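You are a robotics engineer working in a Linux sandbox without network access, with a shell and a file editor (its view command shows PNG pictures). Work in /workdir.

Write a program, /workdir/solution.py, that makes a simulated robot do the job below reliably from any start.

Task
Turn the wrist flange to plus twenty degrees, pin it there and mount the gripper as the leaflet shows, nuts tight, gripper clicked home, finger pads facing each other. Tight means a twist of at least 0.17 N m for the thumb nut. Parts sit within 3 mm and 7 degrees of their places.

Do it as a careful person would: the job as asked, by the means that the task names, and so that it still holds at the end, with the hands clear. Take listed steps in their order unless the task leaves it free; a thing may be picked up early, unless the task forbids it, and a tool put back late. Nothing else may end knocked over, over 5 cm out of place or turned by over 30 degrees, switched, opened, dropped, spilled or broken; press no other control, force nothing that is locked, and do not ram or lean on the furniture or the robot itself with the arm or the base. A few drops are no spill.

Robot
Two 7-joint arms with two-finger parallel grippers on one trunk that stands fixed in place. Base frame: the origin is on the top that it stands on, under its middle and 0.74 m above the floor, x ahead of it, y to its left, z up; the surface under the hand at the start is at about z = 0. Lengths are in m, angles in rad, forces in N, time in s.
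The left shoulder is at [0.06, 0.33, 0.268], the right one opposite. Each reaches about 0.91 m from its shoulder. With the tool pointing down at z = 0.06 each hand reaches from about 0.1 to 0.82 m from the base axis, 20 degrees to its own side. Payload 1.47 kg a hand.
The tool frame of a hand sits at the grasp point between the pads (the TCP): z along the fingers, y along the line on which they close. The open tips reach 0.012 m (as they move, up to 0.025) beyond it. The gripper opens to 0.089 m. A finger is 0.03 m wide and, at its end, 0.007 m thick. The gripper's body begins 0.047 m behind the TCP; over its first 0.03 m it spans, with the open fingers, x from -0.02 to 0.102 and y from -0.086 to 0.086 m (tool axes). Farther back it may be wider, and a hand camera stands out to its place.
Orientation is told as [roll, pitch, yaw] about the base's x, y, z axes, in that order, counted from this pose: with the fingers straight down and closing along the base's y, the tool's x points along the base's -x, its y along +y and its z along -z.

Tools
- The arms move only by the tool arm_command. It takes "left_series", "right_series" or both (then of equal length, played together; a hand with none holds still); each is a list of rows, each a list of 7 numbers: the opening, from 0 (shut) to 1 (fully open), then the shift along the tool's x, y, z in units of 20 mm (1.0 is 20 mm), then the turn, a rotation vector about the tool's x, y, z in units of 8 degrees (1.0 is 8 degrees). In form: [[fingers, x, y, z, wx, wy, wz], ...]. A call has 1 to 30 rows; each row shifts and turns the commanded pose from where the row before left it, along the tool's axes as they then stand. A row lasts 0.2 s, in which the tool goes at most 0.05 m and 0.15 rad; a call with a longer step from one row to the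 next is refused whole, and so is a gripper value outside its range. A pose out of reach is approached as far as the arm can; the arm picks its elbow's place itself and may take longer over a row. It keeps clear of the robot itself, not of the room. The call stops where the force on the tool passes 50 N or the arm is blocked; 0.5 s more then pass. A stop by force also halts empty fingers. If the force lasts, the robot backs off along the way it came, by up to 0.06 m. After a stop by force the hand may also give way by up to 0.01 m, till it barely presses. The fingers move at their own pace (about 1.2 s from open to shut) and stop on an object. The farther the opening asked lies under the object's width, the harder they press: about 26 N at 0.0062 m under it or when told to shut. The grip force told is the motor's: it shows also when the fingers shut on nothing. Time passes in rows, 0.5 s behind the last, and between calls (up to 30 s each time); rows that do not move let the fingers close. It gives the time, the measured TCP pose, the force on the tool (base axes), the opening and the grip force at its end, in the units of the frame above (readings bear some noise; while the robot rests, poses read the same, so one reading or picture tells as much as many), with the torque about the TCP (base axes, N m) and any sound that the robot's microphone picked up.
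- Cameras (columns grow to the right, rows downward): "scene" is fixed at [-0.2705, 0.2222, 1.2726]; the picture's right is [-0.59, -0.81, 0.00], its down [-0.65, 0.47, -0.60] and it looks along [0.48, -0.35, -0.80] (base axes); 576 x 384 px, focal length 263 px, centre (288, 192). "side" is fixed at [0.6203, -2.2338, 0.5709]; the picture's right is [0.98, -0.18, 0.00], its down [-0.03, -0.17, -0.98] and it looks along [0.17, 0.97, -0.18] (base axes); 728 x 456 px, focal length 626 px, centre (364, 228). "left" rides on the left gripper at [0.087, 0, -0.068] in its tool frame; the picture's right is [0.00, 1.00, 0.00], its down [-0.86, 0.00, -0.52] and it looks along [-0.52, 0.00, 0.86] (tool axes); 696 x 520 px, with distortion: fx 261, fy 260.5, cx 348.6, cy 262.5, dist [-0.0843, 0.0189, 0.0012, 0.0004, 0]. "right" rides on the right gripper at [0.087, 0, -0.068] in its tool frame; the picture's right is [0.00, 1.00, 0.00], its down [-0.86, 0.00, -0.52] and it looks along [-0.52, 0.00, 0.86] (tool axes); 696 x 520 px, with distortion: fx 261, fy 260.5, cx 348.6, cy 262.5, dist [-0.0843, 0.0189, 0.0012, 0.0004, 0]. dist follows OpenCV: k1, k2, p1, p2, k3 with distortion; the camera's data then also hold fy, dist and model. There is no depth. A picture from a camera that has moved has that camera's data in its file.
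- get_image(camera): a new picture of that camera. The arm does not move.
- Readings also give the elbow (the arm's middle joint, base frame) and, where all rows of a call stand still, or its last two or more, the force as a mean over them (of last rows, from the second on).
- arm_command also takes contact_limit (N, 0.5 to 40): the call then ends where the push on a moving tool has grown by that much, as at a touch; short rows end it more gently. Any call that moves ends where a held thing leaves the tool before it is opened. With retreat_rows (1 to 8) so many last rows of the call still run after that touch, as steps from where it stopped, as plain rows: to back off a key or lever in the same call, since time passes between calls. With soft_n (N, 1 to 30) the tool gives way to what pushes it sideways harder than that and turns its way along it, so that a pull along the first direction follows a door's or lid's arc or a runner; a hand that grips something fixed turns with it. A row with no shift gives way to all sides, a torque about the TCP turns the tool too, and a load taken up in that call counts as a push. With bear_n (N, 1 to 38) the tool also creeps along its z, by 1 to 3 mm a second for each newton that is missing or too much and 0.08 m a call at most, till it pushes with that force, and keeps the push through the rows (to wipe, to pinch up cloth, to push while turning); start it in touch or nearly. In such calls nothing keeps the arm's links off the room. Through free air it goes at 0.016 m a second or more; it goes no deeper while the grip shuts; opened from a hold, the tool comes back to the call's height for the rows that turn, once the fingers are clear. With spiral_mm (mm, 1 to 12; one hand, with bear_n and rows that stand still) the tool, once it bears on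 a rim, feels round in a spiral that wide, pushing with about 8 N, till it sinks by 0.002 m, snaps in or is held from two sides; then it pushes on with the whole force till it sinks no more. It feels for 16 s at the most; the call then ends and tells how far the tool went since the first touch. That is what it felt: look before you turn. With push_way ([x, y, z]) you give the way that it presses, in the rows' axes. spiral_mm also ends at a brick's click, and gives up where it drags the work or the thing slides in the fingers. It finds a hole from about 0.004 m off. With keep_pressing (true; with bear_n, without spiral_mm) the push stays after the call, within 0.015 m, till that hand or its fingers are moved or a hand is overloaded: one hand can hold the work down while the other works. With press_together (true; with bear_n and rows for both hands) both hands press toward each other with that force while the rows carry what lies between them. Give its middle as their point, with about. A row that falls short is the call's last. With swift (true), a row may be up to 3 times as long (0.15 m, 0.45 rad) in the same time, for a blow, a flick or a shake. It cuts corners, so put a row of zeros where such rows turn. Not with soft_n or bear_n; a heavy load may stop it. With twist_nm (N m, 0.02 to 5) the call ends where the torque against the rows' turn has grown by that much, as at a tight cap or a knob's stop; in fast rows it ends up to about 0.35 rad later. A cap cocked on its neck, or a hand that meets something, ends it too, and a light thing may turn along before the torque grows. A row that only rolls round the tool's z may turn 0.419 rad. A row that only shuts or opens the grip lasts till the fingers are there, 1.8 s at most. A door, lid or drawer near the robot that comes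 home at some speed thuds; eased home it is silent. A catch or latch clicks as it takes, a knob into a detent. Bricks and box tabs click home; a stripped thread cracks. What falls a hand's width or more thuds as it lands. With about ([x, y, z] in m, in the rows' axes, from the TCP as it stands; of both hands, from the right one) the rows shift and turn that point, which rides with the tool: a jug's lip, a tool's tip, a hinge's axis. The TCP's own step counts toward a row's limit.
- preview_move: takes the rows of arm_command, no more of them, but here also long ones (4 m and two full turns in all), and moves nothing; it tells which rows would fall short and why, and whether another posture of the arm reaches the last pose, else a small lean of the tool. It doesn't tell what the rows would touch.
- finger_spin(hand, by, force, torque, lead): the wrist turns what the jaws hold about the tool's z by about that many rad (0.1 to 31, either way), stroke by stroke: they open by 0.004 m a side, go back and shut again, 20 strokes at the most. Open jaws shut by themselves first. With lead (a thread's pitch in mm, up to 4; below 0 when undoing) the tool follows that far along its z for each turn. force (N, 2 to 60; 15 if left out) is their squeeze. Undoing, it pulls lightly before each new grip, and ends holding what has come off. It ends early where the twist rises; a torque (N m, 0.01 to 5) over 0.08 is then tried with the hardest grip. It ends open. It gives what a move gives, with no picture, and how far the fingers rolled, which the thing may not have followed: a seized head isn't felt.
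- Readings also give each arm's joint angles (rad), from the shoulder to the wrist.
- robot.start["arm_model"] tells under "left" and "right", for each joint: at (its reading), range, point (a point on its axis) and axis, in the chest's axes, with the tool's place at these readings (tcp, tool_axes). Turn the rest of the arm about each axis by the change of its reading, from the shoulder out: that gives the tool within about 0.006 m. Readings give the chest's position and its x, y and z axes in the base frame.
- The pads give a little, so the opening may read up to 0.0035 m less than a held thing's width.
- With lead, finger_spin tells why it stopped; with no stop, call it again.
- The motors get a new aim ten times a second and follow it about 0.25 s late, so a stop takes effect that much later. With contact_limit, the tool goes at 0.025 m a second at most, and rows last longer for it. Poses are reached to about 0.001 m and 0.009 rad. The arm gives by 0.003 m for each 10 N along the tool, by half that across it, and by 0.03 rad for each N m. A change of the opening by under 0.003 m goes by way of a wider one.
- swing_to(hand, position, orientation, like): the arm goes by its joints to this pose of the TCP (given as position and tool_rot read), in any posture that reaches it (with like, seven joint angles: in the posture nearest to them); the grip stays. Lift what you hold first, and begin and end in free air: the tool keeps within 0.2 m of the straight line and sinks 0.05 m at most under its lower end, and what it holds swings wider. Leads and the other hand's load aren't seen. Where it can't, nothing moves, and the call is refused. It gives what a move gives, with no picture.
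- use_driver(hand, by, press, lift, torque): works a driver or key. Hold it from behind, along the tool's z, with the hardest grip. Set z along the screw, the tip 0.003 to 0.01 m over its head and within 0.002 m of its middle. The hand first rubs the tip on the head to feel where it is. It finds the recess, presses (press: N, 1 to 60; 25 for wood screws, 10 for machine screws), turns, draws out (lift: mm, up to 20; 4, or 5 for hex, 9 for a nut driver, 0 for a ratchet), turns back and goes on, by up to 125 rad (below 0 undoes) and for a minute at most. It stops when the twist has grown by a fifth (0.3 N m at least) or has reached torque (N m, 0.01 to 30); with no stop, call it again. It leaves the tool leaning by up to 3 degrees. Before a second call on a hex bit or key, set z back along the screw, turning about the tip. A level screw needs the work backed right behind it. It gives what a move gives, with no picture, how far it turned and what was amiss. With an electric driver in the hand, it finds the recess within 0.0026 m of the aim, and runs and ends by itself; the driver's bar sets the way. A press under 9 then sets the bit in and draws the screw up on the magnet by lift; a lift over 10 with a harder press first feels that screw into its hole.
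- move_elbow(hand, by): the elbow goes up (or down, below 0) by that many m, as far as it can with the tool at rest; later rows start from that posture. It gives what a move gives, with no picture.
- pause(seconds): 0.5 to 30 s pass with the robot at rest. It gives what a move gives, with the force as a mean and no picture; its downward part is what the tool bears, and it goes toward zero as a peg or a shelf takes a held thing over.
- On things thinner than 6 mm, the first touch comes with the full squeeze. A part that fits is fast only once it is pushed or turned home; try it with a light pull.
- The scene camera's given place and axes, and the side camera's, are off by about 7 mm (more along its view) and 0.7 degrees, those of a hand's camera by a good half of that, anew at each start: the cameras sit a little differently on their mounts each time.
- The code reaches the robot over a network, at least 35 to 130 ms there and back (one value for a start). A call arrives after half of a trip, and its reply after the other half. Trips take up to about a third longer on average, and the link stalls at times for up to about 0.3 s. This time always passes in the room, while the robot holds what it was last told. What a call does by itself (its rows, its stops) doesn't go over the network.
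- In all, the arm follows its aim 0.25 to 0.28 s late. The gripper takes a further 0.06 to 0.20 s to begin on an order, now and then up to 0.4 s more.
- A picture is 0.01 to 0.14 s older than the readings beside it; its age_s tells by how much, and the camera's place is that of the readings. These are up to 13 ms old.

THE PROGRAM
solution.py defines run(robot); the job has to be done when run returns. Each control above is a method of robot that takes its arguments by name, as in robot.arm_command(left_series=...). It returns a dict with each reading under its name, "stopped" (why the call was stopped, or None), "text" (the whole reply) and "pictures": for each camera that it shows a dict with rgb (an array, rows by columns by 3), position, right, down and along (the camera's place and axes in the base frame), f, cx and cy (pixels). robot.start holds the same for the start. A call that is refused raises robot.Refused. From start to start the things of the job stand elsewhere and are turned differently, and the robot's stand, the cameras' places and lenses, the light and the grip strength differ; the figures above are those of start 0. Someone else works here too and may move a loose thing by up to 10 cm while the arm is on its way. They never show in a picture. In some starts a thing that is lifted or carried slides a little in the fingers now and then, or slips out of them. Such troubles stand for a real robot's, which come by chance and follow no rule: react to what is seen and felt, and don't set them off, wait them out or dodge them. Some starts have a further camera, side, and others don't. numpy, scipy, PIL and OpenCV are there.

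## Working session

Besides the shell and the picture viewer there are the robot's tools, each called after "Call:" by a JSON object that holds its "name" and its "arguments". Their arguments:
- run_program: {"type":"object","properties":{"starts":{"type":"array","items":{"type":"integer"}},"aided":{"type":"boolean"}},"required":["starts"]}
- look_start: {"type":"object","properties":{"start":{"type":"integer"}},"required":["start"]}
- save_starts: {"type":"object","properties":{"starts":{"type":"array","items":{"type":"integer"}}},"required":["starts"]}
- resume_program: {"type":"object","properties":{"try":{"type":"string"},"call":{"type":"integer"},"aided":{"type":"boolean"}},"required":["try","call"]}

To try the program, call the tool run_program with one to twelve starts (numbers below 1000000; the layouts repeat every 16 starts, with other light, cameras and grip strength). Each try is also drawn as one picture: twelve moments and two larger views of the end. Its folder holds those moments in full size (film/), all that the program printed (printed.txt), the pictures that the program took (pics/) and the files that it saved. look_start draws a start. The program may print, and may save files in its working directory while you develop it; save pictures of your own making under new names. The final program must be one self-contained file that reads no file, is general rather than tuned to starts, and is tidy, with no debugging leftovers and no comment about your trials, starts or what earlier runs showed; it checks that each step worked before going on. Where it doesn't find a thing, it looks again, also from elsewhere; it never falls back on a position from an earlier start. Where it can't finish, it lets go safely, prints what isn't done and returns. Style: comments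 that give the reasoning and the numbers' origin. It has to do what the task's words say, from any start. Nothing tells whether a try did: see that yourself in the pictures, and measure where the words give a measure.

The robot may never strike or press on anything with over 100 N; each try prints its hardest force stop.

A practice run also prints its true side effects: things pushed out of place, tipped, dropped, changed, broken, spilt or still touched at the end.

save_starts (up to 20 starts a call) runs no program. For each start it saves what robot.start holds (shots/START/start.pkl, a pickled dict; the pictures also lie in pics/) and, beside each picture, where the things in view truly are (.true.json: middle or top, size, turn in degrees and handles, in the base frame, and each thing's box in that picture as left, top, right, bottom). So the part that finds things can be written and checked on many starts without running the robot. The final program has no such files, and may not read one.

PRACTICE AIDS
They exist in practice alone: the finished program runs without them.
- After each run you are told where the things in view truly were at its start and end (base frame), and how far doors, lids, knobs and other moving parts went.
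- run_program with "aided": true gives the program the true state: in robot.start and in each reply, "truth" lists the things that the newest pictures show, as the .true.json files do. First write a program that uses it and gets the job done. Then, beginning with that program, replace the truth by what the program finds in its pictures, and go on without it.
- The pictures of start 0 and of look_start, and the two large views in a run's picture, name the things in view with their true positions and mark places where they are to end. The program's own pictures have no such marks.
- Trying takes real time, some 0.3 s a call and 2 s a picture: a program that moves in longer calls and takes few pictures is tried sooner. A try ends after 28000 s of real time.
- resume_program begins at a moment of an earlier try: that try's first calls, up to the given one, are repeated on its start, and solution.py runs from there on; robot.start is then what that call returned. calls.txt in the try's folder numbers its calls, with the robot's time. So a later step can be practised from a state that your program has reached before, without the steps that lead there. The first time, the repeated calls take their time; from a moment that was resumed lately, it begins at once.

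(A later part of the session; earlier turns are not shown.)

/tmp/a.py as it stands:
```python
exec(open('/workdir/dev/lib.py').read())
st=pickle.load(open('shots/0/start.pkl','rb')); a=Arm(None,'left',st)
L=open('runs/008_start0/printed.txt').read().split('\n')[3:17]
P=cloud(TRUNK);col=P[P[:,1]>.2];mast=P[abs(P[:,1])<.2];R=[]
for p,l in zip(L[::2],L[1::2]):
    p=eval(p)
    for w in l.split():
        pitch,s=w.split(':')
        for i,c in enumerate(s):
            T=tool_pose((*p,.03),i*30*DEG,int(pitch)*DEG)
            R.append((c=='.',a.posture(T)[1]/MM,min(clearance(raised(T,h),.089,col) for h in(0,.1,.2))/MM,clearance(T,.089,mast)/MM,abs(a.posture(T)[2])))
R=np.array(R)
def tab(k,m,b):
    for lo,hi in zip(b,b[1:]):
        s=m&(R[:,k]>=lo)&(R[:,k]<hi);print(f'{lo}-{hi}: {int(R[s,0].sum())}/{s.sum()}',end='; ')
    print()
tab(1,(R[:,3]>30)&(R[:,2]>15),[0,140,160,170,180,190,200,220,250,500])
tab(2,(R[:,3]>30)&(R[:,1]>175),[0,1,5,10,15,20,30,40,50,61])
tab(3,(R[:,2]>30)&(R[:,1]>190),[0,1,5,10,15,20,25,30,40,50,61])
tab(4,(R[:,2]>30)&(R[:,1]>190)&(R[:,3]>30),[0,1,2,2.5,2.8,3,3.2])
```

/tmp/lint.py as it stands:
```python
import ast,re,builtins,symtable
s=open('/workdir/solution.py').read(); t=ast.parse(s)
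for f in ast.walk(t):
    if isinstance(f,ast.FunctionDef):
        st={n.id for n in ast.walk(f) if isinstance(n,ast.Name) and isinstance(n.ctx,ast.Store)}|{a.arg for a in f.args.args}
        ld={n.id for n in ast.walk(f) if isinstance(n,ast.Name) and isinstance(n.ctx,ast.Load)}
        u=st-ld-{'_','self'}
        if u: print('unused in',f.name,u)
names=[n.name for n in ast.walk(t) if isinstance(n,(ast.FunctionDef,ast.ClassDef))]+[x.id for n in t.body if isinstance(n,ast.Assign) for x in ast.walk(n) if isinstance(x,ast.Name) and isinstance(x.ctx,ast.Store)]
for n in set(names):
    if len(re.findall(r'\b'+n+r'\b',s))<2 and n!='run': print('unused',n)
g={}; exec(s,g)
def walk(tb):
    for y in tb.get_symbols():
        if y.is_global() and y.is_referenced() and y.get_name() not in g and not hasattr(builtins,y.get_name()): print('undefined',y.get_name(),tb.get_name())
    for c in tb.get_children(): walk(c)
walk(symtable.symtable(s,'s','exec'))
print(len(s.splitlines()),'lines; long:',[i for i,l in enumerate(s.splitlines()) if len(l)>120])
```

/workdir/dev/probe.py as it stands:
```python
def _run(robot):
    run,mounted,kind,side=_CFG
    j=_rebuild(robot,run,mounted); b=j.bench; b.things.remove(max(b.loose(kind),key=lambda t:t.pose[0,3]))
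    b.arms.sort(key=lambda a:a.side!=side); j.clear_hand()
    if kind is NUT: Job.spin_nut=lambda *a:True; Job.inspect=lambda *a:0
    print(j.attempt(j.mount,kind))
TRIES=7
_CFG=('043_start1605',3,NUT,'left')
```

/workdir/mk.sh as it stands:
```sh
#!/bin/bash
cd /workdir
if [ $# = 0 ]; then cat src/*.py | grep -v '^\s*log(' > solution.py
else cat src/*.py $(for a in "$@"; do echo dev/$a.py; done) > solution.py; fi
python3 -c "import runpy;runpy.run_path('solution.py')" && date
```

```bash
cd /workdir; cut -c1-200 runs/044_start1605/printed.txt | head -40; ls runs/044_start1605; cat /tmp/l.sh; cat dev/debug.py | head -40; cat dev/resume.py
```

```text
True
calls.txt
film
film.png
log.txt
pics
printed.txt
solution.py
views.pk
#!/bin/bash
# run from to [width]
grep -vE 'found|candidate|confirm|preview every|sightings|in hand|calib|angle' /workdir/runs/$1/log.txt | awk -v a=$2 -v b=$3 '{n=substr($1,2)+0} n>=a&&n<=b' | sed 's/true None//; s/held None//; s/; the commanded pose is now the measured one//; s/approached as far as the arm can//; s/arm_command//; s/ (0, 0)$//; s/  */ /g' | uniq | cut -c1-${4:-190}


# ---- development harness ----
import pickle, time
cv2.setNumThreads(1)
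np.set_printoptions(precision=2,suppress=True,linewidth=200)
_D={'truth':{}, 'views':[], 't':0, 'f':None,'n':0}
def log(*a):
    if _D['f'] is None: _D['f']=open('log.txt','w')
    print(f"[{_D['n']} {_D['t']:.0f}s v{len(_D['views'])-1}]",*[round(float(x),2) if isinstance(x,(float,np.floating)) else x for x in a],file=_D['f'],flush=True)
def truth(kind):
    return [(t['centre'],t['yaw'],t['tilt'],t['foot_top_z'][0]) for t in _D['truth'].get(kind.name,[])]
def truth_angle(): return [t['now'] for t in _D['truth'].get('wrist flange',[])]
def off(kind,T,axes=None):
    ts=_D['truth'].get(kind.name,[])
    if not ts: return None
    c=kind.shape.corners; c=apply(T,(c.min(0)+c.max(0))/2); t=min(ts,key=lambda t:norm(t['centre']-c)); d=t['centre']-c
    if axes is not None: d=d@axes[:3,:3]
    return '%s y%.0f t%s'%(np.round(d/MM,1),wrap(t['yaw']-yaw_of(T)/DEG,360/kind.symmetry) if kind.symmetry else 0,t['tilt'])
def _note(r):
    new={}
    for t in r.get('truth') or []: new.setdefault(t['name'],[]).append(t)
    _D['truth'].update(new); _D['fresh']=new
class _Spy:
    def __init__(s,r): s._r=r; s.start=r.start; s.Refused=r.Refused; _note(r.start)
    def __getattr__(s,n):
        def f(**k):
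            _D['n']+=1
            r=getattr(s._r,n)(**k); _note(r); _D['t']=r.get('time',_D['t'])
            if n not in('get_image','preview_move'):
                ex=[l for l in r['text'].split('\n') if not l.startswith(('left_','right_','chest','head pan','time','stops so','left joints allow','right joints allow')) and 'changed by as much' not in l]
                if ex: log('   >',n,' | '.join(ex)[:500])
            return r
        return f
_vi=View.__init__
def _vinit(s,picture,mount,tool,opening):
    _vi(s,picture,mount,tool,opening); s.no=len(_D['views'])
    _D['views'].append(dict(cam={k:v for k,v in picture.items() if k!='rgb'},png=cv2.imencode('.png',picture['rgb'][:,:,::-1])[1],mount=mount,tool=tool,opening=opening,truth=dict(_D['truth']),fresh=_D['fresh'],call=_D['n']))
View.__init__=_vinit
_run=run
def _rebuild(robot,run,mounted):
    j=Job(robot); b=j.bench
    ds=pickle.load(open(f'/workdir/runs/{run}/views.pk','rb'))[:18]
    keep=Arm.follow,Arm.straighten,Arm.look
    def fol(s,path,*a,**k): s.aim=[s.aim,*path][-1]; return True
    def look(s):
        d=ds.pop(0); return View(dict(d['cam'],rgb=cv2.imdecode(d['png'],1)[:,:,::-1].copy()),s.mount,d['tool'],d['opening'])
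    Arm.follow,Arm.straighten,Arm.look=fol,lambda s:None,look
    b.get_bearings(); Arm.follow,Arm.straighten,Arm.look=keep
    for a in b.arms: a.aim=a.tool
    b.angle=TARGET_ANGLE
    for k in list(SEATS)[:mounted]:
        for t,seat in zip(b.loose(k),SEATS[k]): t.seat=seat; t.pose=b.flange()@seat
    return j
```

View /workdir/runs/044_start1605/film.png

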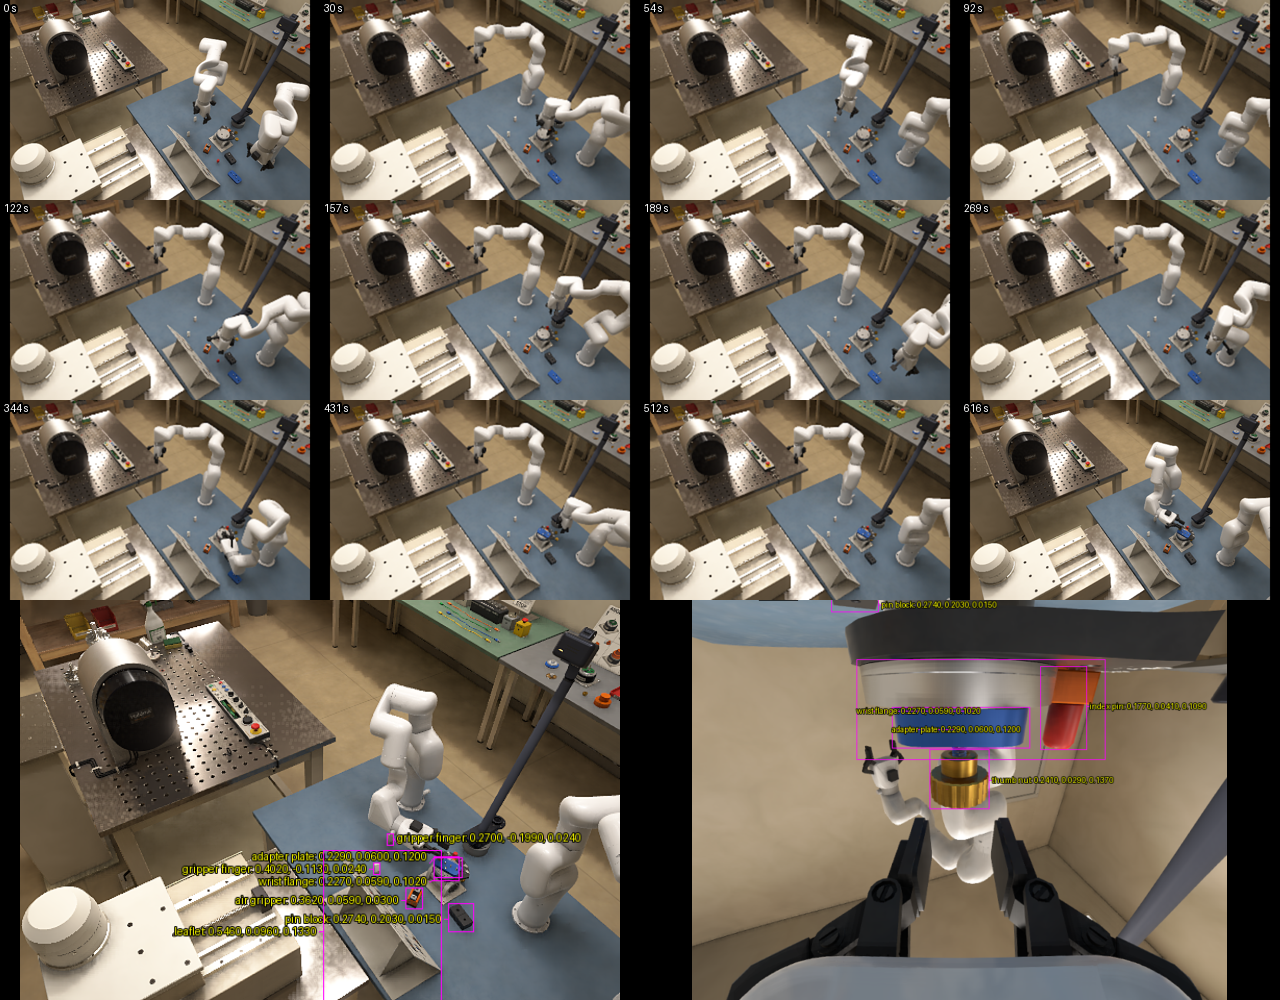

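```bash
cd /workdir; /tmp/l.sh 044_start1605 0 100 | head -40; sed -i "s/^_CFG=.*/_CFG=('043_start1615',0,PIN,'left')/" dev/probe.py; ./mk.sh debug resume probe; tail -2 solution.py
```

```text
[1 483s v17] > left hand out of reach, : row 2 (row 2: the arm would meet the robot's body; short by 0.006 m and 0.122 rad)
[2 484s v17] > left hand out of reach, : row 2 (row 2: the arm would meet the robot's body; short by 0.01 m and 0.122 rad)
[3 485s v17] > left hand out of reach, : row 2 (row 2: the arm would meet the robot's body; short by 0.013 m and 0.122 rad)
[4 486s v17] > left hand out of reach, : row 2 (row 2: the arm would meet the robot's body; short by 0.01 m and 0.122 rad)
[5 488s v17] straighten left [ 1.68 -0.55 0.37 2.31 -0.35 2.23 -2.65] True
[6 492s v17] straightened [-0.97 -0.13 -0.04 1.8 -0. 1.47 0. ] [ 0.44 -0.84 -0.4 ]
[27 533s v24] examine thumb nut [0.65, 0.58, 0.78, 0.63, 0.52, 0.53] [89.16 68.57 12.1 ] [-1. 0. 0.] true [-0.1 -0.7 0.9] y0 t90
[38 562s v27] examine thumb nut [0.48, 0, 0, 0.52, 0, 0, 0, 0, -0.1] [91.6 70.33 14.98] [-0.87 0. 0.5 ] true [-1.3 -2.1 -6.7] y0 t90
[40 579s v27] plan thumb nut 2 right 12.58 twist 2.04 -1.61 lean 0.08 90.0 open 36.5 2.1 True
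[50 597s v29] gripped 27.9 24.8 24.5 [-2. -1.5 -0.9] [ 0.56 -0.02 -0.9 ] [ 0.79 0.26 0.61 2.45 -0.33 0.5 -1.82]
[57 611s v31] gap thumb nut [-1.27 -0.16 18.68] [-0.8 0.8 0.3] [] true [-1.3 -0.9 17.3] y0 t0 held [-0. -0.8 -1.4] y0 t0
[58 614s v31] gap thumb nut [-0.67 0.04 6.78] [1. 1.3 0.2] [] true [-0.3 0.1 6.3] y0 t0 held [ 0.4 -0. -0.5] y0 t0
[60 616s v31] real 216.9 cpu 43.55
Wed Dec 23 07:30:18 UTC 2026
TRIES=7
_CFG=('043_start1615',0,PIN,'left')
```

Call:
{"name": "resume_program", "arguments": {"try": "043_start1615", "call": 71, "aided": true}}

```text
start 1615: the program ran to its end; ended at 437 s after 126 calls; force stops 0; side effects: none; picture: runs/045_start1615/film.png
truly, at the start (base frame, m): index pin middle [0.243, 0.003, 0.024], turned -77.0 degrees; dowel middle [0.297, 0.257, 0.033], turned -93.0 degrees; adapter plate middle [0.416, 0.148, 0.011], turned 90.0 degrees; gripper finger middle [0.356, 0.139, 0.024], turned -67.0 degrees; gripper finger middle [0.298, -0.098, 0.024], turned 100.0 degrees; thumb nut middle [0.238, -0.193, 0.01], turned -149.0 degrees; thumb nut middle [0.133, -0.145, 0.01], turned 154.0 degrees; air gripper middle [0.399, 0.037, 0.03], turned 175.0 degrees; wrist flange middle [0.277, 0.11, 0.102], turned to -0.0 degrees (shut -45.0, open 45.0); leaflet middle [0.566, 0.209, 0.133], turned -91.0 degrees; pin block middle [0.298, 0.277, 0.015], turned -93.0 degrees
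truly, at the end (base frame, m): index pin middle [0.227, 0.091, 0.109], turned -144.0 degrees; dowel middle [0.297, 0.257, 0.033], turned -93.0 degrees; adapter plate middle [0.416, 0.148, 0.011], turned 90.0 degrees; gripper finger middle [0.356, 0.139, 0.024], turned -67.0 degrees; gripper finger middle [0.298, -0.098, 0.024], turned 100.0 degrees; thumb nut middle [0.238, -0.193, 0.01], turned -149.0 degrees; thumb nut middle [0.133, -0.145, 0.01], turned 154.0 degrees; air gripper middle [0.399, 0.037, 0.03], turned 175.0 degrees; wrist flange middle [0.277, 0.109, 0.102], turned to 20.1 degrees (shut -45.0, open 45.0); pin block middle [0.298, 0.277, 0.015], turned -93.0 degrees; leaflet middle [0.566, 0.209, 0.133], turned -91.0 degrees
truly, parts that move: wrist flange turns from -45 (shut) to 45 (open) degrees: -0 at the start, -0 to 20.8 on the way, 20.1 at the end
Setback: the index pin had to be set down for another grip.
Setback: the right arm did not get through (out of reach).
True
```

```bash
cd /workdir; /tmp/l.sh 045_start1615 0 200 | head -60; sed -n '236,250p' runs/043_start1601/calls.txt | cut -c1-120; /tmp/l.sh 043_start1601 225 260 | head -30; sed -i "s/^_CFG=.*/_CFG=('043_start1601',2,PLATE,'left')/" dev/probe.py; ./mk.sh debug resume probe; tail -2 solution.py
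```

```text
[2 164s v17] straighten left [ 0.17 -0.61 1.17 1.97 -0.09 1.34 2.52] False
[3 167s v17] straightened [ 1.62 -0.13 0.06 1.81 0. 1.47 2.89] [ 0.16 0.06 -0.5 ]
[29 218s v28] examine index pin [0.25, 0.34, 0.71] [222.63 -87.59 46.7 ] [-0. 0. -1.] true [ 0.4 -0.4 0.6] y0 t180
[29 218s v28] plan index pin 60 right 17.29 twist 0.85 1.47 lean 22.5 67.5 open 28.4 1.51 False
[39 254s v30] gripped 22.3 16.3 16.4 [-0.6 0. 0.1] [ 0.24 0.66 -0.33] [-0.39 -0.51 1.71 2.67 0.34 0.7 -1.14]
[56 290s v34] examine index pin [0.12, 0.56, 0.27, 0.14, 0.74, 0.26, 0.22, 0.65, 0.65] [ 369.05 -233.71 8. ] [-1. 0. 0.] true [1. 1.1 1. ] y0 t90
[56 290s v34] SETBACK the index pin had to be set down for another grip [-0.09 -0.12 0.48 2.67 0.1 0.57 -1.97]
[57 294s v34] plan index pin 30 right 7.91 twist 0.59 -0.7 lean 15.0 75.0 open 28.4 2.25 True
[66 313s v36] gripped 21.1 16.2 16.4 [1. 0.1 0.5] [-0.2 -0.18 -0.32] [-0.38 0.27 0.82 2.43 -0.48 0.81 -0.21]
[72 323s v38] gap index pin [-0.1 1.01 30.58] [ 0.3 0.8 -0.2] [] true [-0.4 1.3 27.7] y0 t1 held [-0.2 0.1 -3. ] y0 t1
[73 327s v38] gap index pin [ 0. 0.61 10.68] [ 0.1 -0.1 0.8] [] true [-0.4 0.3 7.7] y0 t1 held [-0.3 -0.5 -3. ] y0 t1
[74 329s v38] gap index pin [0.6 0.61 9.48] [ 0.5 0.1 -0.1] [] true [0.6 0.3 6.7] y0 t1 held [ 0. -0.5 -2.9] y0 t1
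[75 346s v38] > the right tool went since the first touch: [0.0004, -0.0025, -0.0012]
[75 346s v38] gap index pin [ 0.8 -1.99 1.88] [6.5 5.3 6.1] [] true [-0.4 -0.7 0.6] y0 t2 held [-0.6 0. -1.8] y0 t2
[78 351s v38] gap index pin [-2.5 -2.89 30.08] [ 0.2 -0.5 -0.6] [] true [-0.4 0.3 25.7] y0 t5 held [ 2.1 3. -4.5] y0 t5
[79 352s v38] gap index pin [-2.4 -3.39 27.38] [-0.1 0.4 -0.9] [] true [-0.4 -0.7 22.7] y0 t4 held [ 2. 2.6 -4.8] y0 t4
[80 357s v38] > the right tool went since the first touch: [0.0008, 0.0008, -0.007] | stopped in row 3 (right hand): it sank and bears again, or is held from two sides
[85 368s v39] > right hand out of reach, : row 13 (row 13: joint 6, 7 at its end (1 is at the shoulder); short by 0.002 m and 0.07 rad)
[85 368s v39] SETBACK the right arm did not get through (out of reach) [ 0.37 1.25 1.72 1.71 1.88 -1.65 -3.06]
[86 369s v39] > right hand out of reach, : row 1 (row 1: joint 6, 7 at its end (1 is at the shoulder); short by 0.021 m and 0.0 rad)
[87 370s v39] > right hand out of reach, : row 4 (row 4: joint 6, 7 at its end (1 is at the shoulder); short by 0.006 m and 0.017 rad)
[88 371s v39] > right hand out of reach, : row 1 (row 1: joint 6, 7 at its end (1 is at the shoulder); short by 0.022 m and 0.0 rad)
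[89 373s v39] > right hand out of reach, : row 5 (row 5: joint 6, 7 at its end (1 is at the shoulder); short by 0.006 m and 0.0 rad)
[90 374s v39] > right hand out of reach, : row 1 (row 1: joint 6, 7 at its end (1 is at the shoulder); short by 0.032 m and 0.0 rad)
[91 376s v39] > right hand out of reach, : row 7 (row 7: joint 6, 7 at its end (1 is at the shoulder); short by 0.006 m and 0.0 rad)
[92 376s v39] > right hand out of reach, : row 1 (row 1: joint 6, 7 at its end (1 is at the shoulder); short by 0.021 m and 0.0 rad)
[93 378s v39] > right hand out of reach, : row 7 (row 7: joint 6, 7 at its end (1 is at the shoulder); short by 0.006 m and 0.0 rad)
[94 382s v39] > right hand out of reach, : row 1 (row 1: joint 6, 7 at its end (1 is at the shoulder); short by 0.016 m and 0.0 rad)
[95 383s v39] > right hand out of reach, : row 3 (row 3: joint 6, 7 at its end (1 is at the shoulder); short by 0.005 m and 0.0 rad)
[96 384s v39] > right hand out of reach, : row 1 (row 1: joint 6, 7 at its end (1 is at the shoulder); short by 0.026 m and 0.0 rad)
[97 385s v39] > right hand out of reach, : row 3 (row 3: joint 6, 7 at its end (1 is at the shoulder); short by 0.007 m and 0.0 rad)
[98 386s v39] > right hand out of reach, : row 1 (row 1: joint 6, 7 at its end (1 is at the shoulder); short by 0.018 m and 0.0 rad)
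[99 388s v39] > right hand out of reach, : row 4 (row 4: joint 6, 7 at its end (1 is at the shoulder); short by 0.006 m and 0.0 rad)
[100 388s v39] > right hand out of reach, : row 1 (row 1: joint 6, 7 at its end (1 is at the shoulder); short by 0.008 m and 0.0 rad)
[101 390s v39] > right hand out of reach, : row 3 (row 3: joint 6, 7 at its end (1 is at the shoulder); short by 0.006 m and 0.0 rad)
[102 390s v39] > right hand out of reach, : row 1 (row 1: joint 6, 7 at its end (1 is at the shoulder); short by 0.029 m and 0.0 rad)
[102 390s v39] straighten right [-0.02 0.98 1.99 1.9 2.17 -1.66 -3.06] False
[103 397s v39] straightened [ 1.13 -0.46 -0.04 2.1 -0.02 1.5 -0.89] [ 0.31 -0.24 0.4 ]
[104 403s v39] plan index pin 60 left 4.16 twist 0.67 0.67 lean 15.0 15.0 open 28.4 0.77 True
[113 416s v41] gripped 22.1 16.8 16.4 [0.3 0.5 0.4] [0.54 0.15 0.08] [ 1.5 -0.79 -0.51 2.94 -0.72 0.83 1.13]
[119 423s v43] gap index pin [-0.06 0.38 29.2 ] [-0.2 0.3 0.8] [] true [ 0.2 -0. 29.7] y0 t1 held [ 0.2 -0.5 0.4] y0 t1
[120 428s v43] gap index pin [-0.56 -0.12 -0.1 ] [ 0.4 -0.1 0.8] [] true [ 0.2 -0. 0.6] y0 t0 held [0.7 0. 0.7] y0 t0
[126 437s v45] inspect index pin [-0.05 -0.11 -0.41] 0.0 0.78 true [ 0.2 -0. 0.6] y0 t0
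[126 437s v45] real 453.78 cpu 67.78
236 520.7 s get_image
237 522.9 s arm_command
238 523.0 s get_image
239 524.3 s arm_command
240 525.8 s arm_command
241 526.6 s arm_command
242 528.5 s arm_command
243 529.7 s arm_command
244 531.7 s arm_command
245 534.2 s arm_command
246 534.3 s get_image
247 536.5 s arm_command
248 536.6 s get_image
249 538.6 s arm_command
250 538.7 s get_image
[232 509s v69] examine pin block [0.75] [267.41 238.35 0. ] [0. 0. 1.] true [ 0.6 -1.4 0. ] y0 t0
[232 509s v69] plan adapter plate 40 left 14.93 twist 0.18 -1.65 lean 15.0 75.0 open 83.38 2.94 False
[242 528s v71] > stopped in row 1 (left hand): the force on the tool passed its limit at 50 N (the readings are from after the stop)
[242 528s v71] gripped 3.7 29.6 48.0 [1.8 1.7 3.2] [ 7.27 -0.73 9.78] [-0.07 -0.09 0.18 2.76 0.07 0.73 0.15]
[242 528s v71] SETBACK the fingers did not close on the adapter plate [-0.07 -0.09 0.18 2.76 0.07 0.73 0.15]
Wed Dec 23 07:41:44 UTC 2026
TRIES=7
_CFG=('043_start1601',2,PLATE,'left')
```

Call:
{"name": "resume_program", "arguments": {"try": "043_start1601", "call": 244, "aided": true}}

```text
start 1601: the program ran to its end; ended at 809 s after 108 calls; force stops 1, the hardest at 50 N; side effects: none; picture: runs/046_start1601/film.png
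truly, at the start (base frame, m): index pin middle [0.342, -0.041, 0.024], turned -143.0 degrees; dowel middle [0.266, 0.218, 0.033], turned -96.0 degrees; adapter plate middle [0.37, 0.225, 0.011], turned 168.0 degrees; gripper finger middle [0.34, -0.254, 0.024], turned -37.0 degrees; gripper finger middle [0.099, -0.058, 0.024], turned 134.0 degrees; thumb nut middle [0.359, -0.132, 0.01], turned 79.0 degrees; thumb nut middle [0.099, 0.015, 0.01], turned 83.0 degrees; air gripper middle [0.233, -0.079, 0.03], turned -99.0 degrees; leaflet middle [0.546, 0.019, 0.133], turned -90.0 degrees; wrist flange middle [0.227, 0.06, 0.102], turned to -0.0 degrees (shut -45.0, open 45.0); pin block middle [0.268, 0.238, 0.015], turned -96.0 degrees
truly, at the end (base frame, m): index pin middle [0.177, 0.041, 0.109], turned -176.0 degrees; dowel middle [0.243, 0.065, 0.11], turned 111.0 degrees; adapter plate middle [0.23, 0.06, 0.12], turned -70.0 degrees; gripper finger middle [0.34, -0.254, 0.024], turned -37.0 degrees; gripper finger middle [0.099, -0.058, 0.024], turned 134.0 degrees; thumb nut middle [0.359, -0.132, 0.01], turned 79.0 degrees; thumb nut middle [0.099, 0.015, 0.01], turned 83.0 degrees; air gripper middle [0.233, -0.079, 0.03], turned -99.0 degrees; wrist flange middle [0.227, 0.059, 0.102], turned to 20.0 degrees (shut -45.0, open 45.0); pin block middle [0.268, 0.237, 0.015], turned -96.0 degrees; leaflet middle [0.546, 0.019, 0.133], turned -90.0 degrees
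truly, parts that move: wrist flange turns from -45 (shut) to 45 (open) degrees: -0 at the start, -0.4 to 20 on the way, 20 at the end
Setback: the adapter plate had to be set down for another grip.
Setback: the adapter plate had to be set down for another grip.
True
```

```bash
cd /workdir; /tmp/l.sh 046_start1601 0 200 | grep -E 'stopped|SETBACK|plan' | head -20; ./mk.sh; python3 /tmp/lint.py; wc solution.py; sed -n 1,480p solution.py
```

```text
[29 622s v28] plan adapter plate 59 left 16.58 twist 0.17 -0.09 lean 0.08 0.08 open 24.0 3.15 False
[56 698s v34] SETBACK the adapter plate had to be set down for another grip [-0.83 -0.22 0.77 2.68 0.26 0.63 1.71]
[57 704s v34] plan adapter plate 4 left 10.86 twist -1.23 -1.84 lean 30.0 60.0 open 38.6 3.2 False
[84 762s v40] SETBACK the adapter plate had to be set down for another grip [-0.94 -0.19 0.89 2.7 0.28 0.58 1.7 ]
[85 769s v40] plan adapter plate 8 left 4.75 twist -2.7 -0.21 lean 0.08 0.08 open 60.0 0.29 True
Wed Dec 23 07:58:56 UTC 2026
undefined side top
2121 lines; long: []
  2121  13785 106618 solution.py
"""Turn the wrist flange to +20 degrees, pin it there and mount the air gripper on it.

The steps follow the leaflet: flange, index pin, dowel, adapter plate, two thumb nuts, gripper,
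two fingers with their pads inward.

Seeing    Only the hand cameras are used, since the fixed ones show a part as a few pixels. Each
          thing has a model of its shape and colours, which is searched for in several pictures
          and then fitted to their edges. The cameras sit a few millimetres off their stated
          places, more than the parts' play, so they are first calibrated on the flange's stand.
Gripping  For each part, the grips of both arms are ranked by how much room they leave, where the
          part lies and where it has to go. The best one that the robot's preview confirms is used.
Checking  A part is looked at just before it is gripped, felt into its seat, and measured there in
          new pictures. After a setback, such as a part that was moved or has slipped out, the hand
          is cleared, the part is looked for anew and the step is repeated.

Lengths are in m and angles in rad unless a number is multiplied by MM or DEG, or a comment says
otherwise. Poses are 4 x 4 matrices in the base frame.
"""

import contextlib
import functools
import itertools
import math
import operator
import re
from dataclasses import dataclass

import cv2
import numpy as np
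from scipy import ndimage
from scipy.spatial.transform import Rotation

MM = 1e-3
DEG = math.pi / 180
first = operator.itemgetter(0)


# --------------------------------------------------------------------------------------------
# Poses and shapes
# --------------------------------------------------------------------------------------------

def pose(x=0.0, y=0.0, z=0.0, yaw=0.0):
    c, s = math.cos(yaw), math.sin(yaw)
    return np.array([[c, -s, 0, x], [s, c, 0, y], [0, 0, 1, z], [0, 0, 0, 1.0]])


def motion(shift=(0, 0, 0), turn=(0, 0, 0)):
    """The pose made of a shift and a rotation vector."""
    T = np.eye(4)
    T[:3, :3] = cv2.Rodrigues(np.array(turn, float))[0]
    T[:3, 3] = shift
    return T


def inverse(T):
    out = np.eye(4)
    out[:3, :3] = T[:3, :3].T
    out[:3, 3] = -T[:3, :3].T @ T[:3, 3]
    return out


def apply(T, points):
    return np.asarray(points, float) @ T[:3, :3].T + T[:3, 3]


def raised(T, height):
    return pose(z=height) @ T


def about(point, T):
    """The motion T, made about that point instead of the origin."""
    return pose(*point) @ T @ pose(*-point)


def yaw_of(T):
    return math.atan2(T[1, 0] - T[0, 1], T[0, 0] + T[1, 1])


def turn_between(A, B):
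    """The rotation vector, in A's axes, that turns A into B."""
    return Rotation.from_matrix(A[:3, :3].T @ B[:3, :3]).as_rotvec()


def separation(A, B):
    """How far two poses are apart, a turn counting by what it moves a point 10 cm away."""
    return norm(A[:3, 3] - B[:3, 3]) + 0.1 * norm((A - B)[:3, :3].ravel()) / math.sqrt(2)


def wrap(angle, period=2 * math.pi):
    return (angle + period / 2) % period - period / 2


def norm(v):
    return np.sqrt(np.einsum("...i,...i", v, v))


def unit(v):
    return v / np.maximum(norm(v), 1e-12)[..., None]


def ramp(value, low, high):
    """A soft threshold: 0 at low, 1 at high."""
    return np.clip((value - low) / (high - low), 0, 1)


def circle(radius, z, x=0.0, y=0.0):
    """A level ring of corners, anticlockwise; given in mm, returned in m."""
    a = np.linspace(0, 2 * math.pi, int(np.clip(radius * 3, 16, 72)), endpoint=False)
    return np.c_[x + radius * np.cos(a), y + radius * np.sin(a), np.full(len(a), z)] * MM


def oblong(half_x, half_y, z, x=0.0, y=0.0, corner=0.0):
    """A level rectangle, anticlockwise, its corners rounded on request; mm in, m out."""
    ring = []
    for quarter, (sx, sy) in enumerate([(1, 1), (-1, 1), (-1, -1), (1, -1)]):
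        for a in (quarter + np.linspace(0, 1, 6 if corner else 1)) * math.pi / 2:
            ring.append([x + sx * (half_x - corner) + corner * math.cos(a),
                         y + sy * (half_y - corner) + corner * math.sin(a), z])
    return np.array(ring) * MM


OUTLINE, STEP, DARK_LINE, BRIGHT_LINE = range(4)    # what an edge of a shape looks like


class Shape:
    """Convex solids with lines drawn on them, kept as sample points on edges and faces."""

    def __init__(self, spacing=1.5):
        self.spacing = spacing * MM         # of the points on edges; those on faces lie twice as far apart
        self.solids = []                    # face normals, face offsets, middle and radius of each
        self.corners = np.zeros((0, 3))
        self.edges = np.zeros((0, 13))      # point, direction, both faces' normals, look
        self.skin = np.zeros((0, 6))        # point, normal
        self.paint = np.zeros(0, str)       # the colour at each point of the skin

    def line(self, a, b, left=(0, 0, 1), right=(0, 0, 1), look=STEP):
        count = max(1, round(norm(b - a) / self.spacing))
        points = a + np.outer((np.arange(count) + 0.5) / count, b - a)
        rest = np.tile(np.r_[unit(b - a), left, right, look], (count, 1))
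        self.edges = np.r_[self.edges, np.c_[points, rest]]
        return self

    def mark(self, ring, look=STEP):
        """A closed line on a level face: the rim of a hole, or a print."""
        for a, b in zip(ring, np.roll(ring, -1, 0)):
            self.line(a, b, look=look)
        return self

    def bore(self, radius, z0, z1, x=0.0, y=0.0):
        """The two rims of a hole that goes right through."""
        ring = circle(radius, z0, x, y)
        for a, b in zip(ring, np.roll(ring, -1, 0)):
            self.line(a, b, (0, 0, -1), (0, 0, -1))
        return self.mark(circle(radius, z1, x, y))

    def solid(self, lower, upper, colour, lines=True):
        """The solid between two rings. Of a round one's upright edges only the outline shows."""
        next_lower, next_upper = np.roll(lower, -1, 0), np.roll(upper, -1, 0)
        sides = unit(np.cross(next_lower - lower, upper - lower))
        up = np.array([0, 0, 1.0])
        corners = np.r_[lower, upper]
        self.solids.append((np.r_[sides, [up, -up]], np.r_[(sides * lower).sum(1), upper[0, 2], -lower[0, 2]],
                            corners.mean(0), norm(corners - corners.mean(0)).max()))
        self.corners = np.r_[self.corners, corners]
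        skin = []
        for i, side in enumerate(sides):
            if lines:
                self.line(lower[i], next_lower[i], side, -up)
                self.line(upper[i], next_upper[i], side, up)
                sharp = side @ sides[i - 1] < math.cos(32 * DEG)
                self.line(lower[i], upper[i], side, sides[i - 1], STEP if sharp else OUTLINE)
            for u in self._fractions(next_lower[i] - lower[i]):
                a, b = lower[i] + u * (next_lower[i] - lower[i]), upper[i] + u * (next_upper[i] - upper[i])
                skin += [np.r_[a + v * (b - a), side] for v in self._fractions(b - a)]
        for ring, normal in ((upper, up), (lower, -up)):
            low, size = ring.min(0), np.ptp(ring, axis=0)
            grid = [low + size * (u, v, 0) for u in self._fractions(size[:1]) for v in self._fractions(size[1:2])]
            skin += [np.r_[p, normal] for p in grid if (sides @ p < (sides * lower).sum(1)).all()]
        self.skin = np.r_[self.skin, skin]
        self.paint = np.r_[self.paint, [colour] * len(skin)]
        return self

    def box(self, half_x, half_y, z0, z1, colour, x=0.0, y=0.0, corner=0.0, lines=True):
        return self.solid(oblong(half_x, half_y, z0, x, y, corner),
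                          oblong(half_x, half_y, z1, x, y, corner), colour, lines)

    def rod(self, radius, z0, z1, colour, x=0.0, y=0.0, lines=True):
        return self.solid(circle(radius, z0, x, y), circle(radius, z1, x, y), colour, lines)

    def _fractions(self, span):
        count = max(1, round(norm(span) / (2 * self.spacing)))
        return (np.arange(count) + 0.5) / count

    def contains(self, points, margin=0.0):
        return np.any([(points @ normals.T < offsets + margin).all(-1) for normals, offsets, *_ in self.solids], 0)

    def mismatch(self, A, B):
        """How far the shape at pose A lies off itself at pose B; turns that look the same do not count."""
        return norm(apply(A, self.corners)[:, None] - apply(B, self.corners)).min(1).max()

    def hides(self, points, eye, margin=0.0):
        """Which points the solids, grown by the margin, hide from the eye (shape's own axes)."""
        hidden = np.zeros(len(points), bool)
        rays = unit(points - eye)
        start = points - 0.3 * MM * rays                    # off the face that a point lies on
        for normals, offsets, middle, radius in self.solids:
            close = norm(middle - eye) ** 2 - (rays @ (middle - eye)) ** 2 < (radius + 2 * margin) ** 2
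            if close.any():
                # The line of sight cuts a convex solid if it is inside all its faces at once.
                near = start[close] @ normals.T - (offsets + margin - 0.02 * MM)
                far = normals @ eye - (offsets + margin - 0.02 * MM)
                with np.errstate(divide="ignore", invalid="ignore"):
                    crossing = near / (near - far)
                enter = np.where(near > 0, np.where(far > 0, 2, crossing), 0).max(1)
                leave = np.where((near <= 0) & (far > 0), crossing, 1).min(1)
                hidden[close] |= enter < leave
        return hidden

    def edges_seen_from(self, eye):
        e = self.edges
        left = ((eye - e[:, :3]) * e[:, 6:9]).sum(1) > 0
        right = ((eye - e[:, :3]) * e[:, 9:12]).sum(1) > 0
        e = e[np.where(e[:, 12] == OUTLINE, left != right, left | right)]
        e = e[~self.hides(e[:, :3], eye)]
        return e[:, :3], e[:, 3:6], e[:, 12]

    def skin_seen_from(self, eye):
        facing = (unit(eye - self.skin[:, :3]) * self.skin[:, 3:]).sum(1)
        keep = facing > 0.15
        keep[keep] = ~self.hides(self.skin[keep, :3], eye)
        return self.skin[keep, :3], self.paint[keep], facing[keep]


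# --------------------------------------------------------------------------------------------
# The things of the job. All measures are in mm, taken from close pictures of the things; each
# shape stands on z = 0.
# --------------------------------------------------------------------------------------------

def dial_ring(z):
    """The dial's outline: a sector of radius 82 over +-54 degrees, closed round the hub."""
    outer, inner = np.linspace(126, 234, 13) * DEG, np.linspace(-76, 76, 13) * DEG
    x = np.r_[82 * np.cos(outer), 44 * np.cos(inner)]
    y = np.r_[82 * np.sin(outer), 44 * np.sin(inner)]
    return np.c_[x, y, np.full(len(x), z)] * MM


def stand_shape():
    """What stays put of the flange's stand. The dial's zero lies toward -x."""
    shape = Shape(2.5).box(58, 72, 0, 8, "steel").box(38, 52, 8, 85, "steel", lines=False)
    shape.solid(dial_ring(85), dial_ring(95), "black", lines=False)
    for a, b in zip(dial_ring(95)[:12], dial_ring(95)[1:13]):
        shape.line(a, b)
    for angle in range(-45, 50, 5):
        x, y = -math.cos(angle * DEG), -math.sin(angle * DEG)
        for radius in (66.5, 67.5):
            ends = np.array([[r * x, r * y, 95] for r in (radius, radius + 1)]) * MM
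            shape.line(*ends, look=BRIGHT_LINE)
        if angle % 20 == 0:
            shape.mark(circle(3.8, 95, 56 * x, 56 * y))
    return shape


def flange_shape():
    """The disc that turns, with its studs, the dowel's hole and the orange tab toward -x."""
    shape = Shape(2).rod(44, 95, 110, "steel", lines=False).mark(circle(44, 110))
    shape.mark(circle(39, 110), DARK_LINE).mark(circle(5, 110, 14))
    shape.box(11.25, 9, 96, 109.5, "orange", x=-53.25).mark(circle(3.4, 109.5, -56))
    return shape.rod(2.5, 110, 134, "steel", y=33).rod(2.5, 110, 134, "steel", y=-33)


def plate_shape():
    shape = Shape().box(45, 24, 0, 12, "blue", corner=11).bore(4.35, 0, 12, y=14)
    for side in (1, -1):
        shape.bore(3.45, 0, 12, x=side * 33).rod(2.3, 12, 21, "shiny", x=side * 11)
    return shape


def nut_shape():
    return Shape(1).rod(8, 0, 7, "brass").rod(12.1, 7, 19, "brass").bore(2.8, 0, 19)


def block_shape():
    return Shape(2).box(40, 20, 0, 30, "black").mark(circle(4, 30, 20)).mark(circle(4, 30, -20))


def gripper_shape():
    shape = Shape(2).box(19, 27, 0, 12, "black").box(19, 27, 12, 40, "orange").box(12, 27, 40, 43.5, "black")
    for side in (1, -1):
        shape.box(10, 8, 43.5, 50, "shiny", y=side * 17).box(4, 3, 50, 59.5, "shiny", y=side * 17)
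    return shape


def finger_shape():
    """A wedge with its black pad toward +y."""
    bend = 18.5
    shape = Shape(1.2).box(9, 8, 0, bend, "steel").solid(oblong(9, 8, bend), oblong(9, 3, 48.5, y=5), "steel")
    _, y, z = shape.edges[:, :3].T / MM
    shape.edges = shape.edges[(abs(z - bend) > 0.1) | (y < -7.9)]       # only its back has an edge there
    return shape.box(7.75, 1, 29, 46.5, "black", y=9)


def trunk_shape():
    """The robot's camera mast (foot, overhanging plate, pole), and its two columns with their
    cables, in the base frame."""
    shape = Shape(4).rod(48, 0, 85, "robot").box(86, 26, 85, 110, "robot", x=-15)
    shape.solid(circle(18, 110, -8), circle(18, 600, -115), "robot")
    for side in (1, -1):
        shape.rod(64, 0, 330, "robot", 60, side * 330).box(50, 45, 0, 60, "robot", -30, side * 350)
    return shape


STAND, FLANGE, TRUNK = stand_shape(), flange_shape(), trunk_shape()
# The stand with the space under the dial filled in: a hand clear of this can also leave upward.
STAND_HULL = Shape(2.5).box(58, 72, 0, 8, "steel").box(38, 52, 8, 85, "steel")
STAND_HULL.solid(dial_ring(0), dial_ring(95), "black")
# The leaflet's easel; the middle of its lower front edge is the origin, its face leans toward +x.
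EASEL = Shape(6).solid(oblong(97, 210, 0, x=97), oblong(2, 210, 265, x=151), "paper")


@dataclass(frozen=True)
class Hold:
    """Two opposite faces of a part that the pads can press on (mm, in the part's axes)."""
    yaw: float          # at zero the fingers close along y
    width: float
    floor: float        # the tips stay above this height, clear of what the part sits in
    top: float
    reach: float = 0    # of the faces, to either side of the middle; zero if they are round
    true: bool = True   # whether the part sits square enough between them to be mounted
    ends: bool = False  # its top and bottom faces; floor and top then count from its axis

    @property
    def face(self):
        """Points midway between the two faces, about 1 mm apart, in the axes of the frames below."""
        x, z = np.meshgrid(np.arange(-self.reach, self.reach + 1), np.arange(self.floor, self.top + 0.1))
        return np.c_[x.ravel(), 0 * x.ravel(), z.ravel()] * MM

    def frames(self, round_steps):
        """The frames, in the part's axes, along whose y the fingers may close."""
        if self.ends:
            return [motion((0, 0, self.width / 2 * MM), (side * 90 * DEG, 0, 0)) for side in (1, -1)]
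        count = 2 if self.reach else round_steps
        return [pose(yaw=self.yaw + 2 * math.pi * i / count) for i in range(count)]


def end_hold(length, radius):
    return Hold(0, length, -radius, radius, radius, true=False, ends=True)


@dataclass(frozen=True, eq=False)
class Kind:
    """A sort of thing: how it looks, how it can be held, how it goes in and how it can lie."""
    name: str
    shape: Shape
    symmetry: int           # in how many turns about z it looks the same; 0 if it is round
    key: tuple              # the colour that gives it away, and a point (mm) within that colour
    holds: tuple = ()
    entry: float = 0.0      # how far above its seat it first meets its mate
    thread: float = 0.0     # how far above its seat it rests before it is screwed down
    falls: tuple = ()       # the other ways in which it can lie, as turns about x and y in degrees
    reversible: bool = False
    topple: float = 90 * DEG    # tipped by this much from upside down, it does not fall back

    @property
    def key_point(self):
        return np.array(self.key[1:]) * MM

    @property
    def middle(self):
        return (self.shape.corners.min(0) + self.shape.corners.max(0)) / 2

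    @property
    def rests(self):
        """Its poses at rest on z = 0, the upright one first."""
        turned = [motion(turn=np.array([x, y, 0]) * DEG) for x, y in self.falls]
        return [np.eye(4)] + [raised(T, -apply(T, self.shape.corners)[:, 2].min()) for T in turned]

    def yaw_spread(self, T):
        """How far a fit may turn it about the vertical; a round thing on its end shows no turn."""
        return 10 * DEG if self.symmetry or abs(T[2, 2]) < 0.999 else 1e-5

    @property
    def turns(self):
        """The turns about z after which it looks the same; of a round one, every 15 degrees."""
        count = self.symmetry or 24
        return [pose(yaw=2 * math.pi * i / count) for i in range(count)]

    @property
    def flips(self):
        """As it is and, if either end may go in first, end over end."""
        return [about(self.middle, motion(turn=(0, math.pi * i, 0))) for i in range(1 + self.reversible)]


PIN = Kind("index pin", Shape(1).rod(2.8, 0, 24, "shiny").rod(8, 24, 46.7, "red"), 0, ("red", 0, 0, 35),
           holds=(Hold(0, 16.4, 30, 46), end_hold(46.7, 2)), entry=24.5 * MM, falls=((0, 90), (0, 180)))
DOWEL = Kind("dowel", Shape(0.8).rod(4, 0, 21.7, "shiny"), 0, ("shiny", 0, 0, 11),
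             holds=(Hold(0, 8, 13, 21), end_hold(21.7, 3)), entry=11 * MM, falls=((0, 90),), reversible=True)
PLATE = Kind("adapter plate", plate_shape(), 1, ("blue", 0, 0, 9),
             holds=(Hold(0, 48, 2, 12, 34),                                 # its sides
                    Hold(90 * DEG, 26.6, 13.5, 21, 1, true=False),          # its pins
                    Hold(0, 12, -24, 24, 40, true=False, ends=True)),       # its faces, if it stands on edge
             entry=24 * MM, falls=((157.5, 0), (-157.5, 0), (0, 90), (0, -90), (90, 0), (-90, 0)))
NUT = Kind("thumb nut", nut_shape(), 0, ("brass", 0, 0, 15),
           holds=(Hold(0, 24.5, 9, 19), end_hold(19, 6)), entry=12 * MM, thread=6 * MM,
           falls=((0, 180), (0, 90), (0, 60)), topple=75 * DEG)
GRIPPER = Kind("air gripper", gripper_shape(), 2, ("orange", 0, 0, 28),
               holds=(Hold(0, 54, 17, 40, 19), Hold(90 * DEG, 38, 23, 40, 27)), entry=19 * MM,
               falls=((0, 90), (90, 0)))
FINGER = Kind("gripper finger", finger_shape(), 1, ("steel", 0, 0, 13),
              holds=(Hold(90 * DEG, 18, 12, 44, 6), Hold(0, 17, 2, 26, 9, true=False)), entry=10 * MM,
              falls=((0, 90), (0, -90), (-86, 0), (108.4, 0)))
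BLOCK = Kind("pin block", block_shape(), 2, ("black", 0, 0, 20))
DISC = Kind("wrist flange", FLANGE, 1, ("orange", -53, 0, 105))

TARGET_ANGLE = 20 * DEG
DIAL = np.arange(-45, 46, 2.5) * DEG        # angles over the dial's range, two for each of its strokes
# Where each part ends, in the turned flange's axes, in the leaflet's order and as it draws them.
SEATS = {
    PIN: [pose(-56 * MM, 0, 85 * MM)],
    DOWEL: [pose(14 * MM, 0, 99 * MM)],
    PLATE: [pose(0, 0, 109.2 * MM, -90 * DEG)],                                   # its third hole on the dowel
    NUT: [pose(0, side * 33 * MM, 121.2 * MM) for side in (1, -1)],
    GRIPPER: [pose(0, 0, 121.2 * MM, 90 * DEG)],                                  # across, between the nuts
    FINGER: [pose(side * 17 * MM, 0, 171.2 * MM, side * 90 * DEG) for side in (1, -1)],   # pads inward
}


def finger_tip(opening):
    """How far the tips reach beyond the TCP. Each finger swings on a 55 mm link, which gives
    the stated 12 mm when open and 25 mm when nearly shut."""
    return math.sqrt(0.055 ** 2 - (opening / 2 - 0.009) ** 2) - 0.030


def hand_outline(opening):
    """What a hand hides from its own camera (tool axes): body, pads, their ribs, knuckles."""
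    tip, half = finger_tip(opening) / MM, opening / 2 / MM
    shape = Shape(20).box(37, 60, -140, -78, "robot", lines=False)
    for side in (1, -1):
        shape.box(15, 3.5, tip - 42, tip - 1.5, "robot", y=side * (half + 3.5), lines=False)
        shape.box(7.5, 4, tip - 60, tip - 12, "robot", y=side * (half + 10), lines=False)
        shape.box(16, 22, -90, tip - 40, "robot", y=side * (half + 23), lines=False)
    return shape


@functools.cache
def hand_boxes(opening):
    """Boxes round the hand (tool axes), as rows of low and high x, |y| and z. They were measured
    in pictures that one hand took of the other."""
    tip, half = finger_tip(opening) / MM, opening / 2 / MM
    swing = 31 * DEG + math.asin((half - 9) / 55)
    knuckle_y, knuckle_z = 35 + 55 * math.sin(swing), -91 + 55 * math.cos(swing)
    return MM * np.array([
        [-15, 15, half, half + 7, tip - 42, tip],                       # pads
        [-8, 8, half + 7, half + 14, tip - 45, tip - 8],                # their ribs
        [-14, 14, half, half + 19, -76, tip - 39],                      # inner links
        [-7, 7, half + 4, (half + 18 + knuckle_y) / 2, -76, tip - 46],  # outer links
        [-7, 7, 25, knuckle_y, -90, knuckle_z + 12],                    # knuckles
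        [-21, 28, 0, 40, -80, -47], [-16, 22, 0, 52, -80, -47],         # palm
        [-38, 38, 0, 30, -200, -80], [-28, 28, 0, 53, -200, -80],       # body
        [-56, -33, 0, 18, -120, -77],                                   # its plug
        [30, 90, 0, 7, -130, -85], [71, 109, 0, 15, -98, -61],          # the camera and its boom
        [-50, 50, 0, 50, -300, -200]])                                  # wrist


def clearance(tool, opening, points):
    """The least distance from a hand at that pose to any of the points, up to 5 cm."""
    x, y, z = apply(inverse(tool), points).T
    near = (abs(x - 0.025) < 0.135) & (abs(y) < 0.14) & (z < 0.075)
    boxes, squares = hand_boxes(opening).astype(np.float32), 0
    for axis, at in enumerate(np.float32([x[near], abs(y[near]), z[near]])):
        squares += (at - np.clip(at, boxes[:, 2 * axis, None], boxes[:, 2 * axis + 1, None])) ** 2
    return math.sqrt(squares.min(initial=0.05 ** 2))


def lowest(tool, boxes):
    """The height of the lowest corner of those boxes of the hand."""
    x, y, z, height = tool[2]
    return height + ((x * boxes[:, :2]).min(1) - abs(y) * boxes[:, 3] + (z * boxes[:, 4:]).min(1)).min()


@functools.cache
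```

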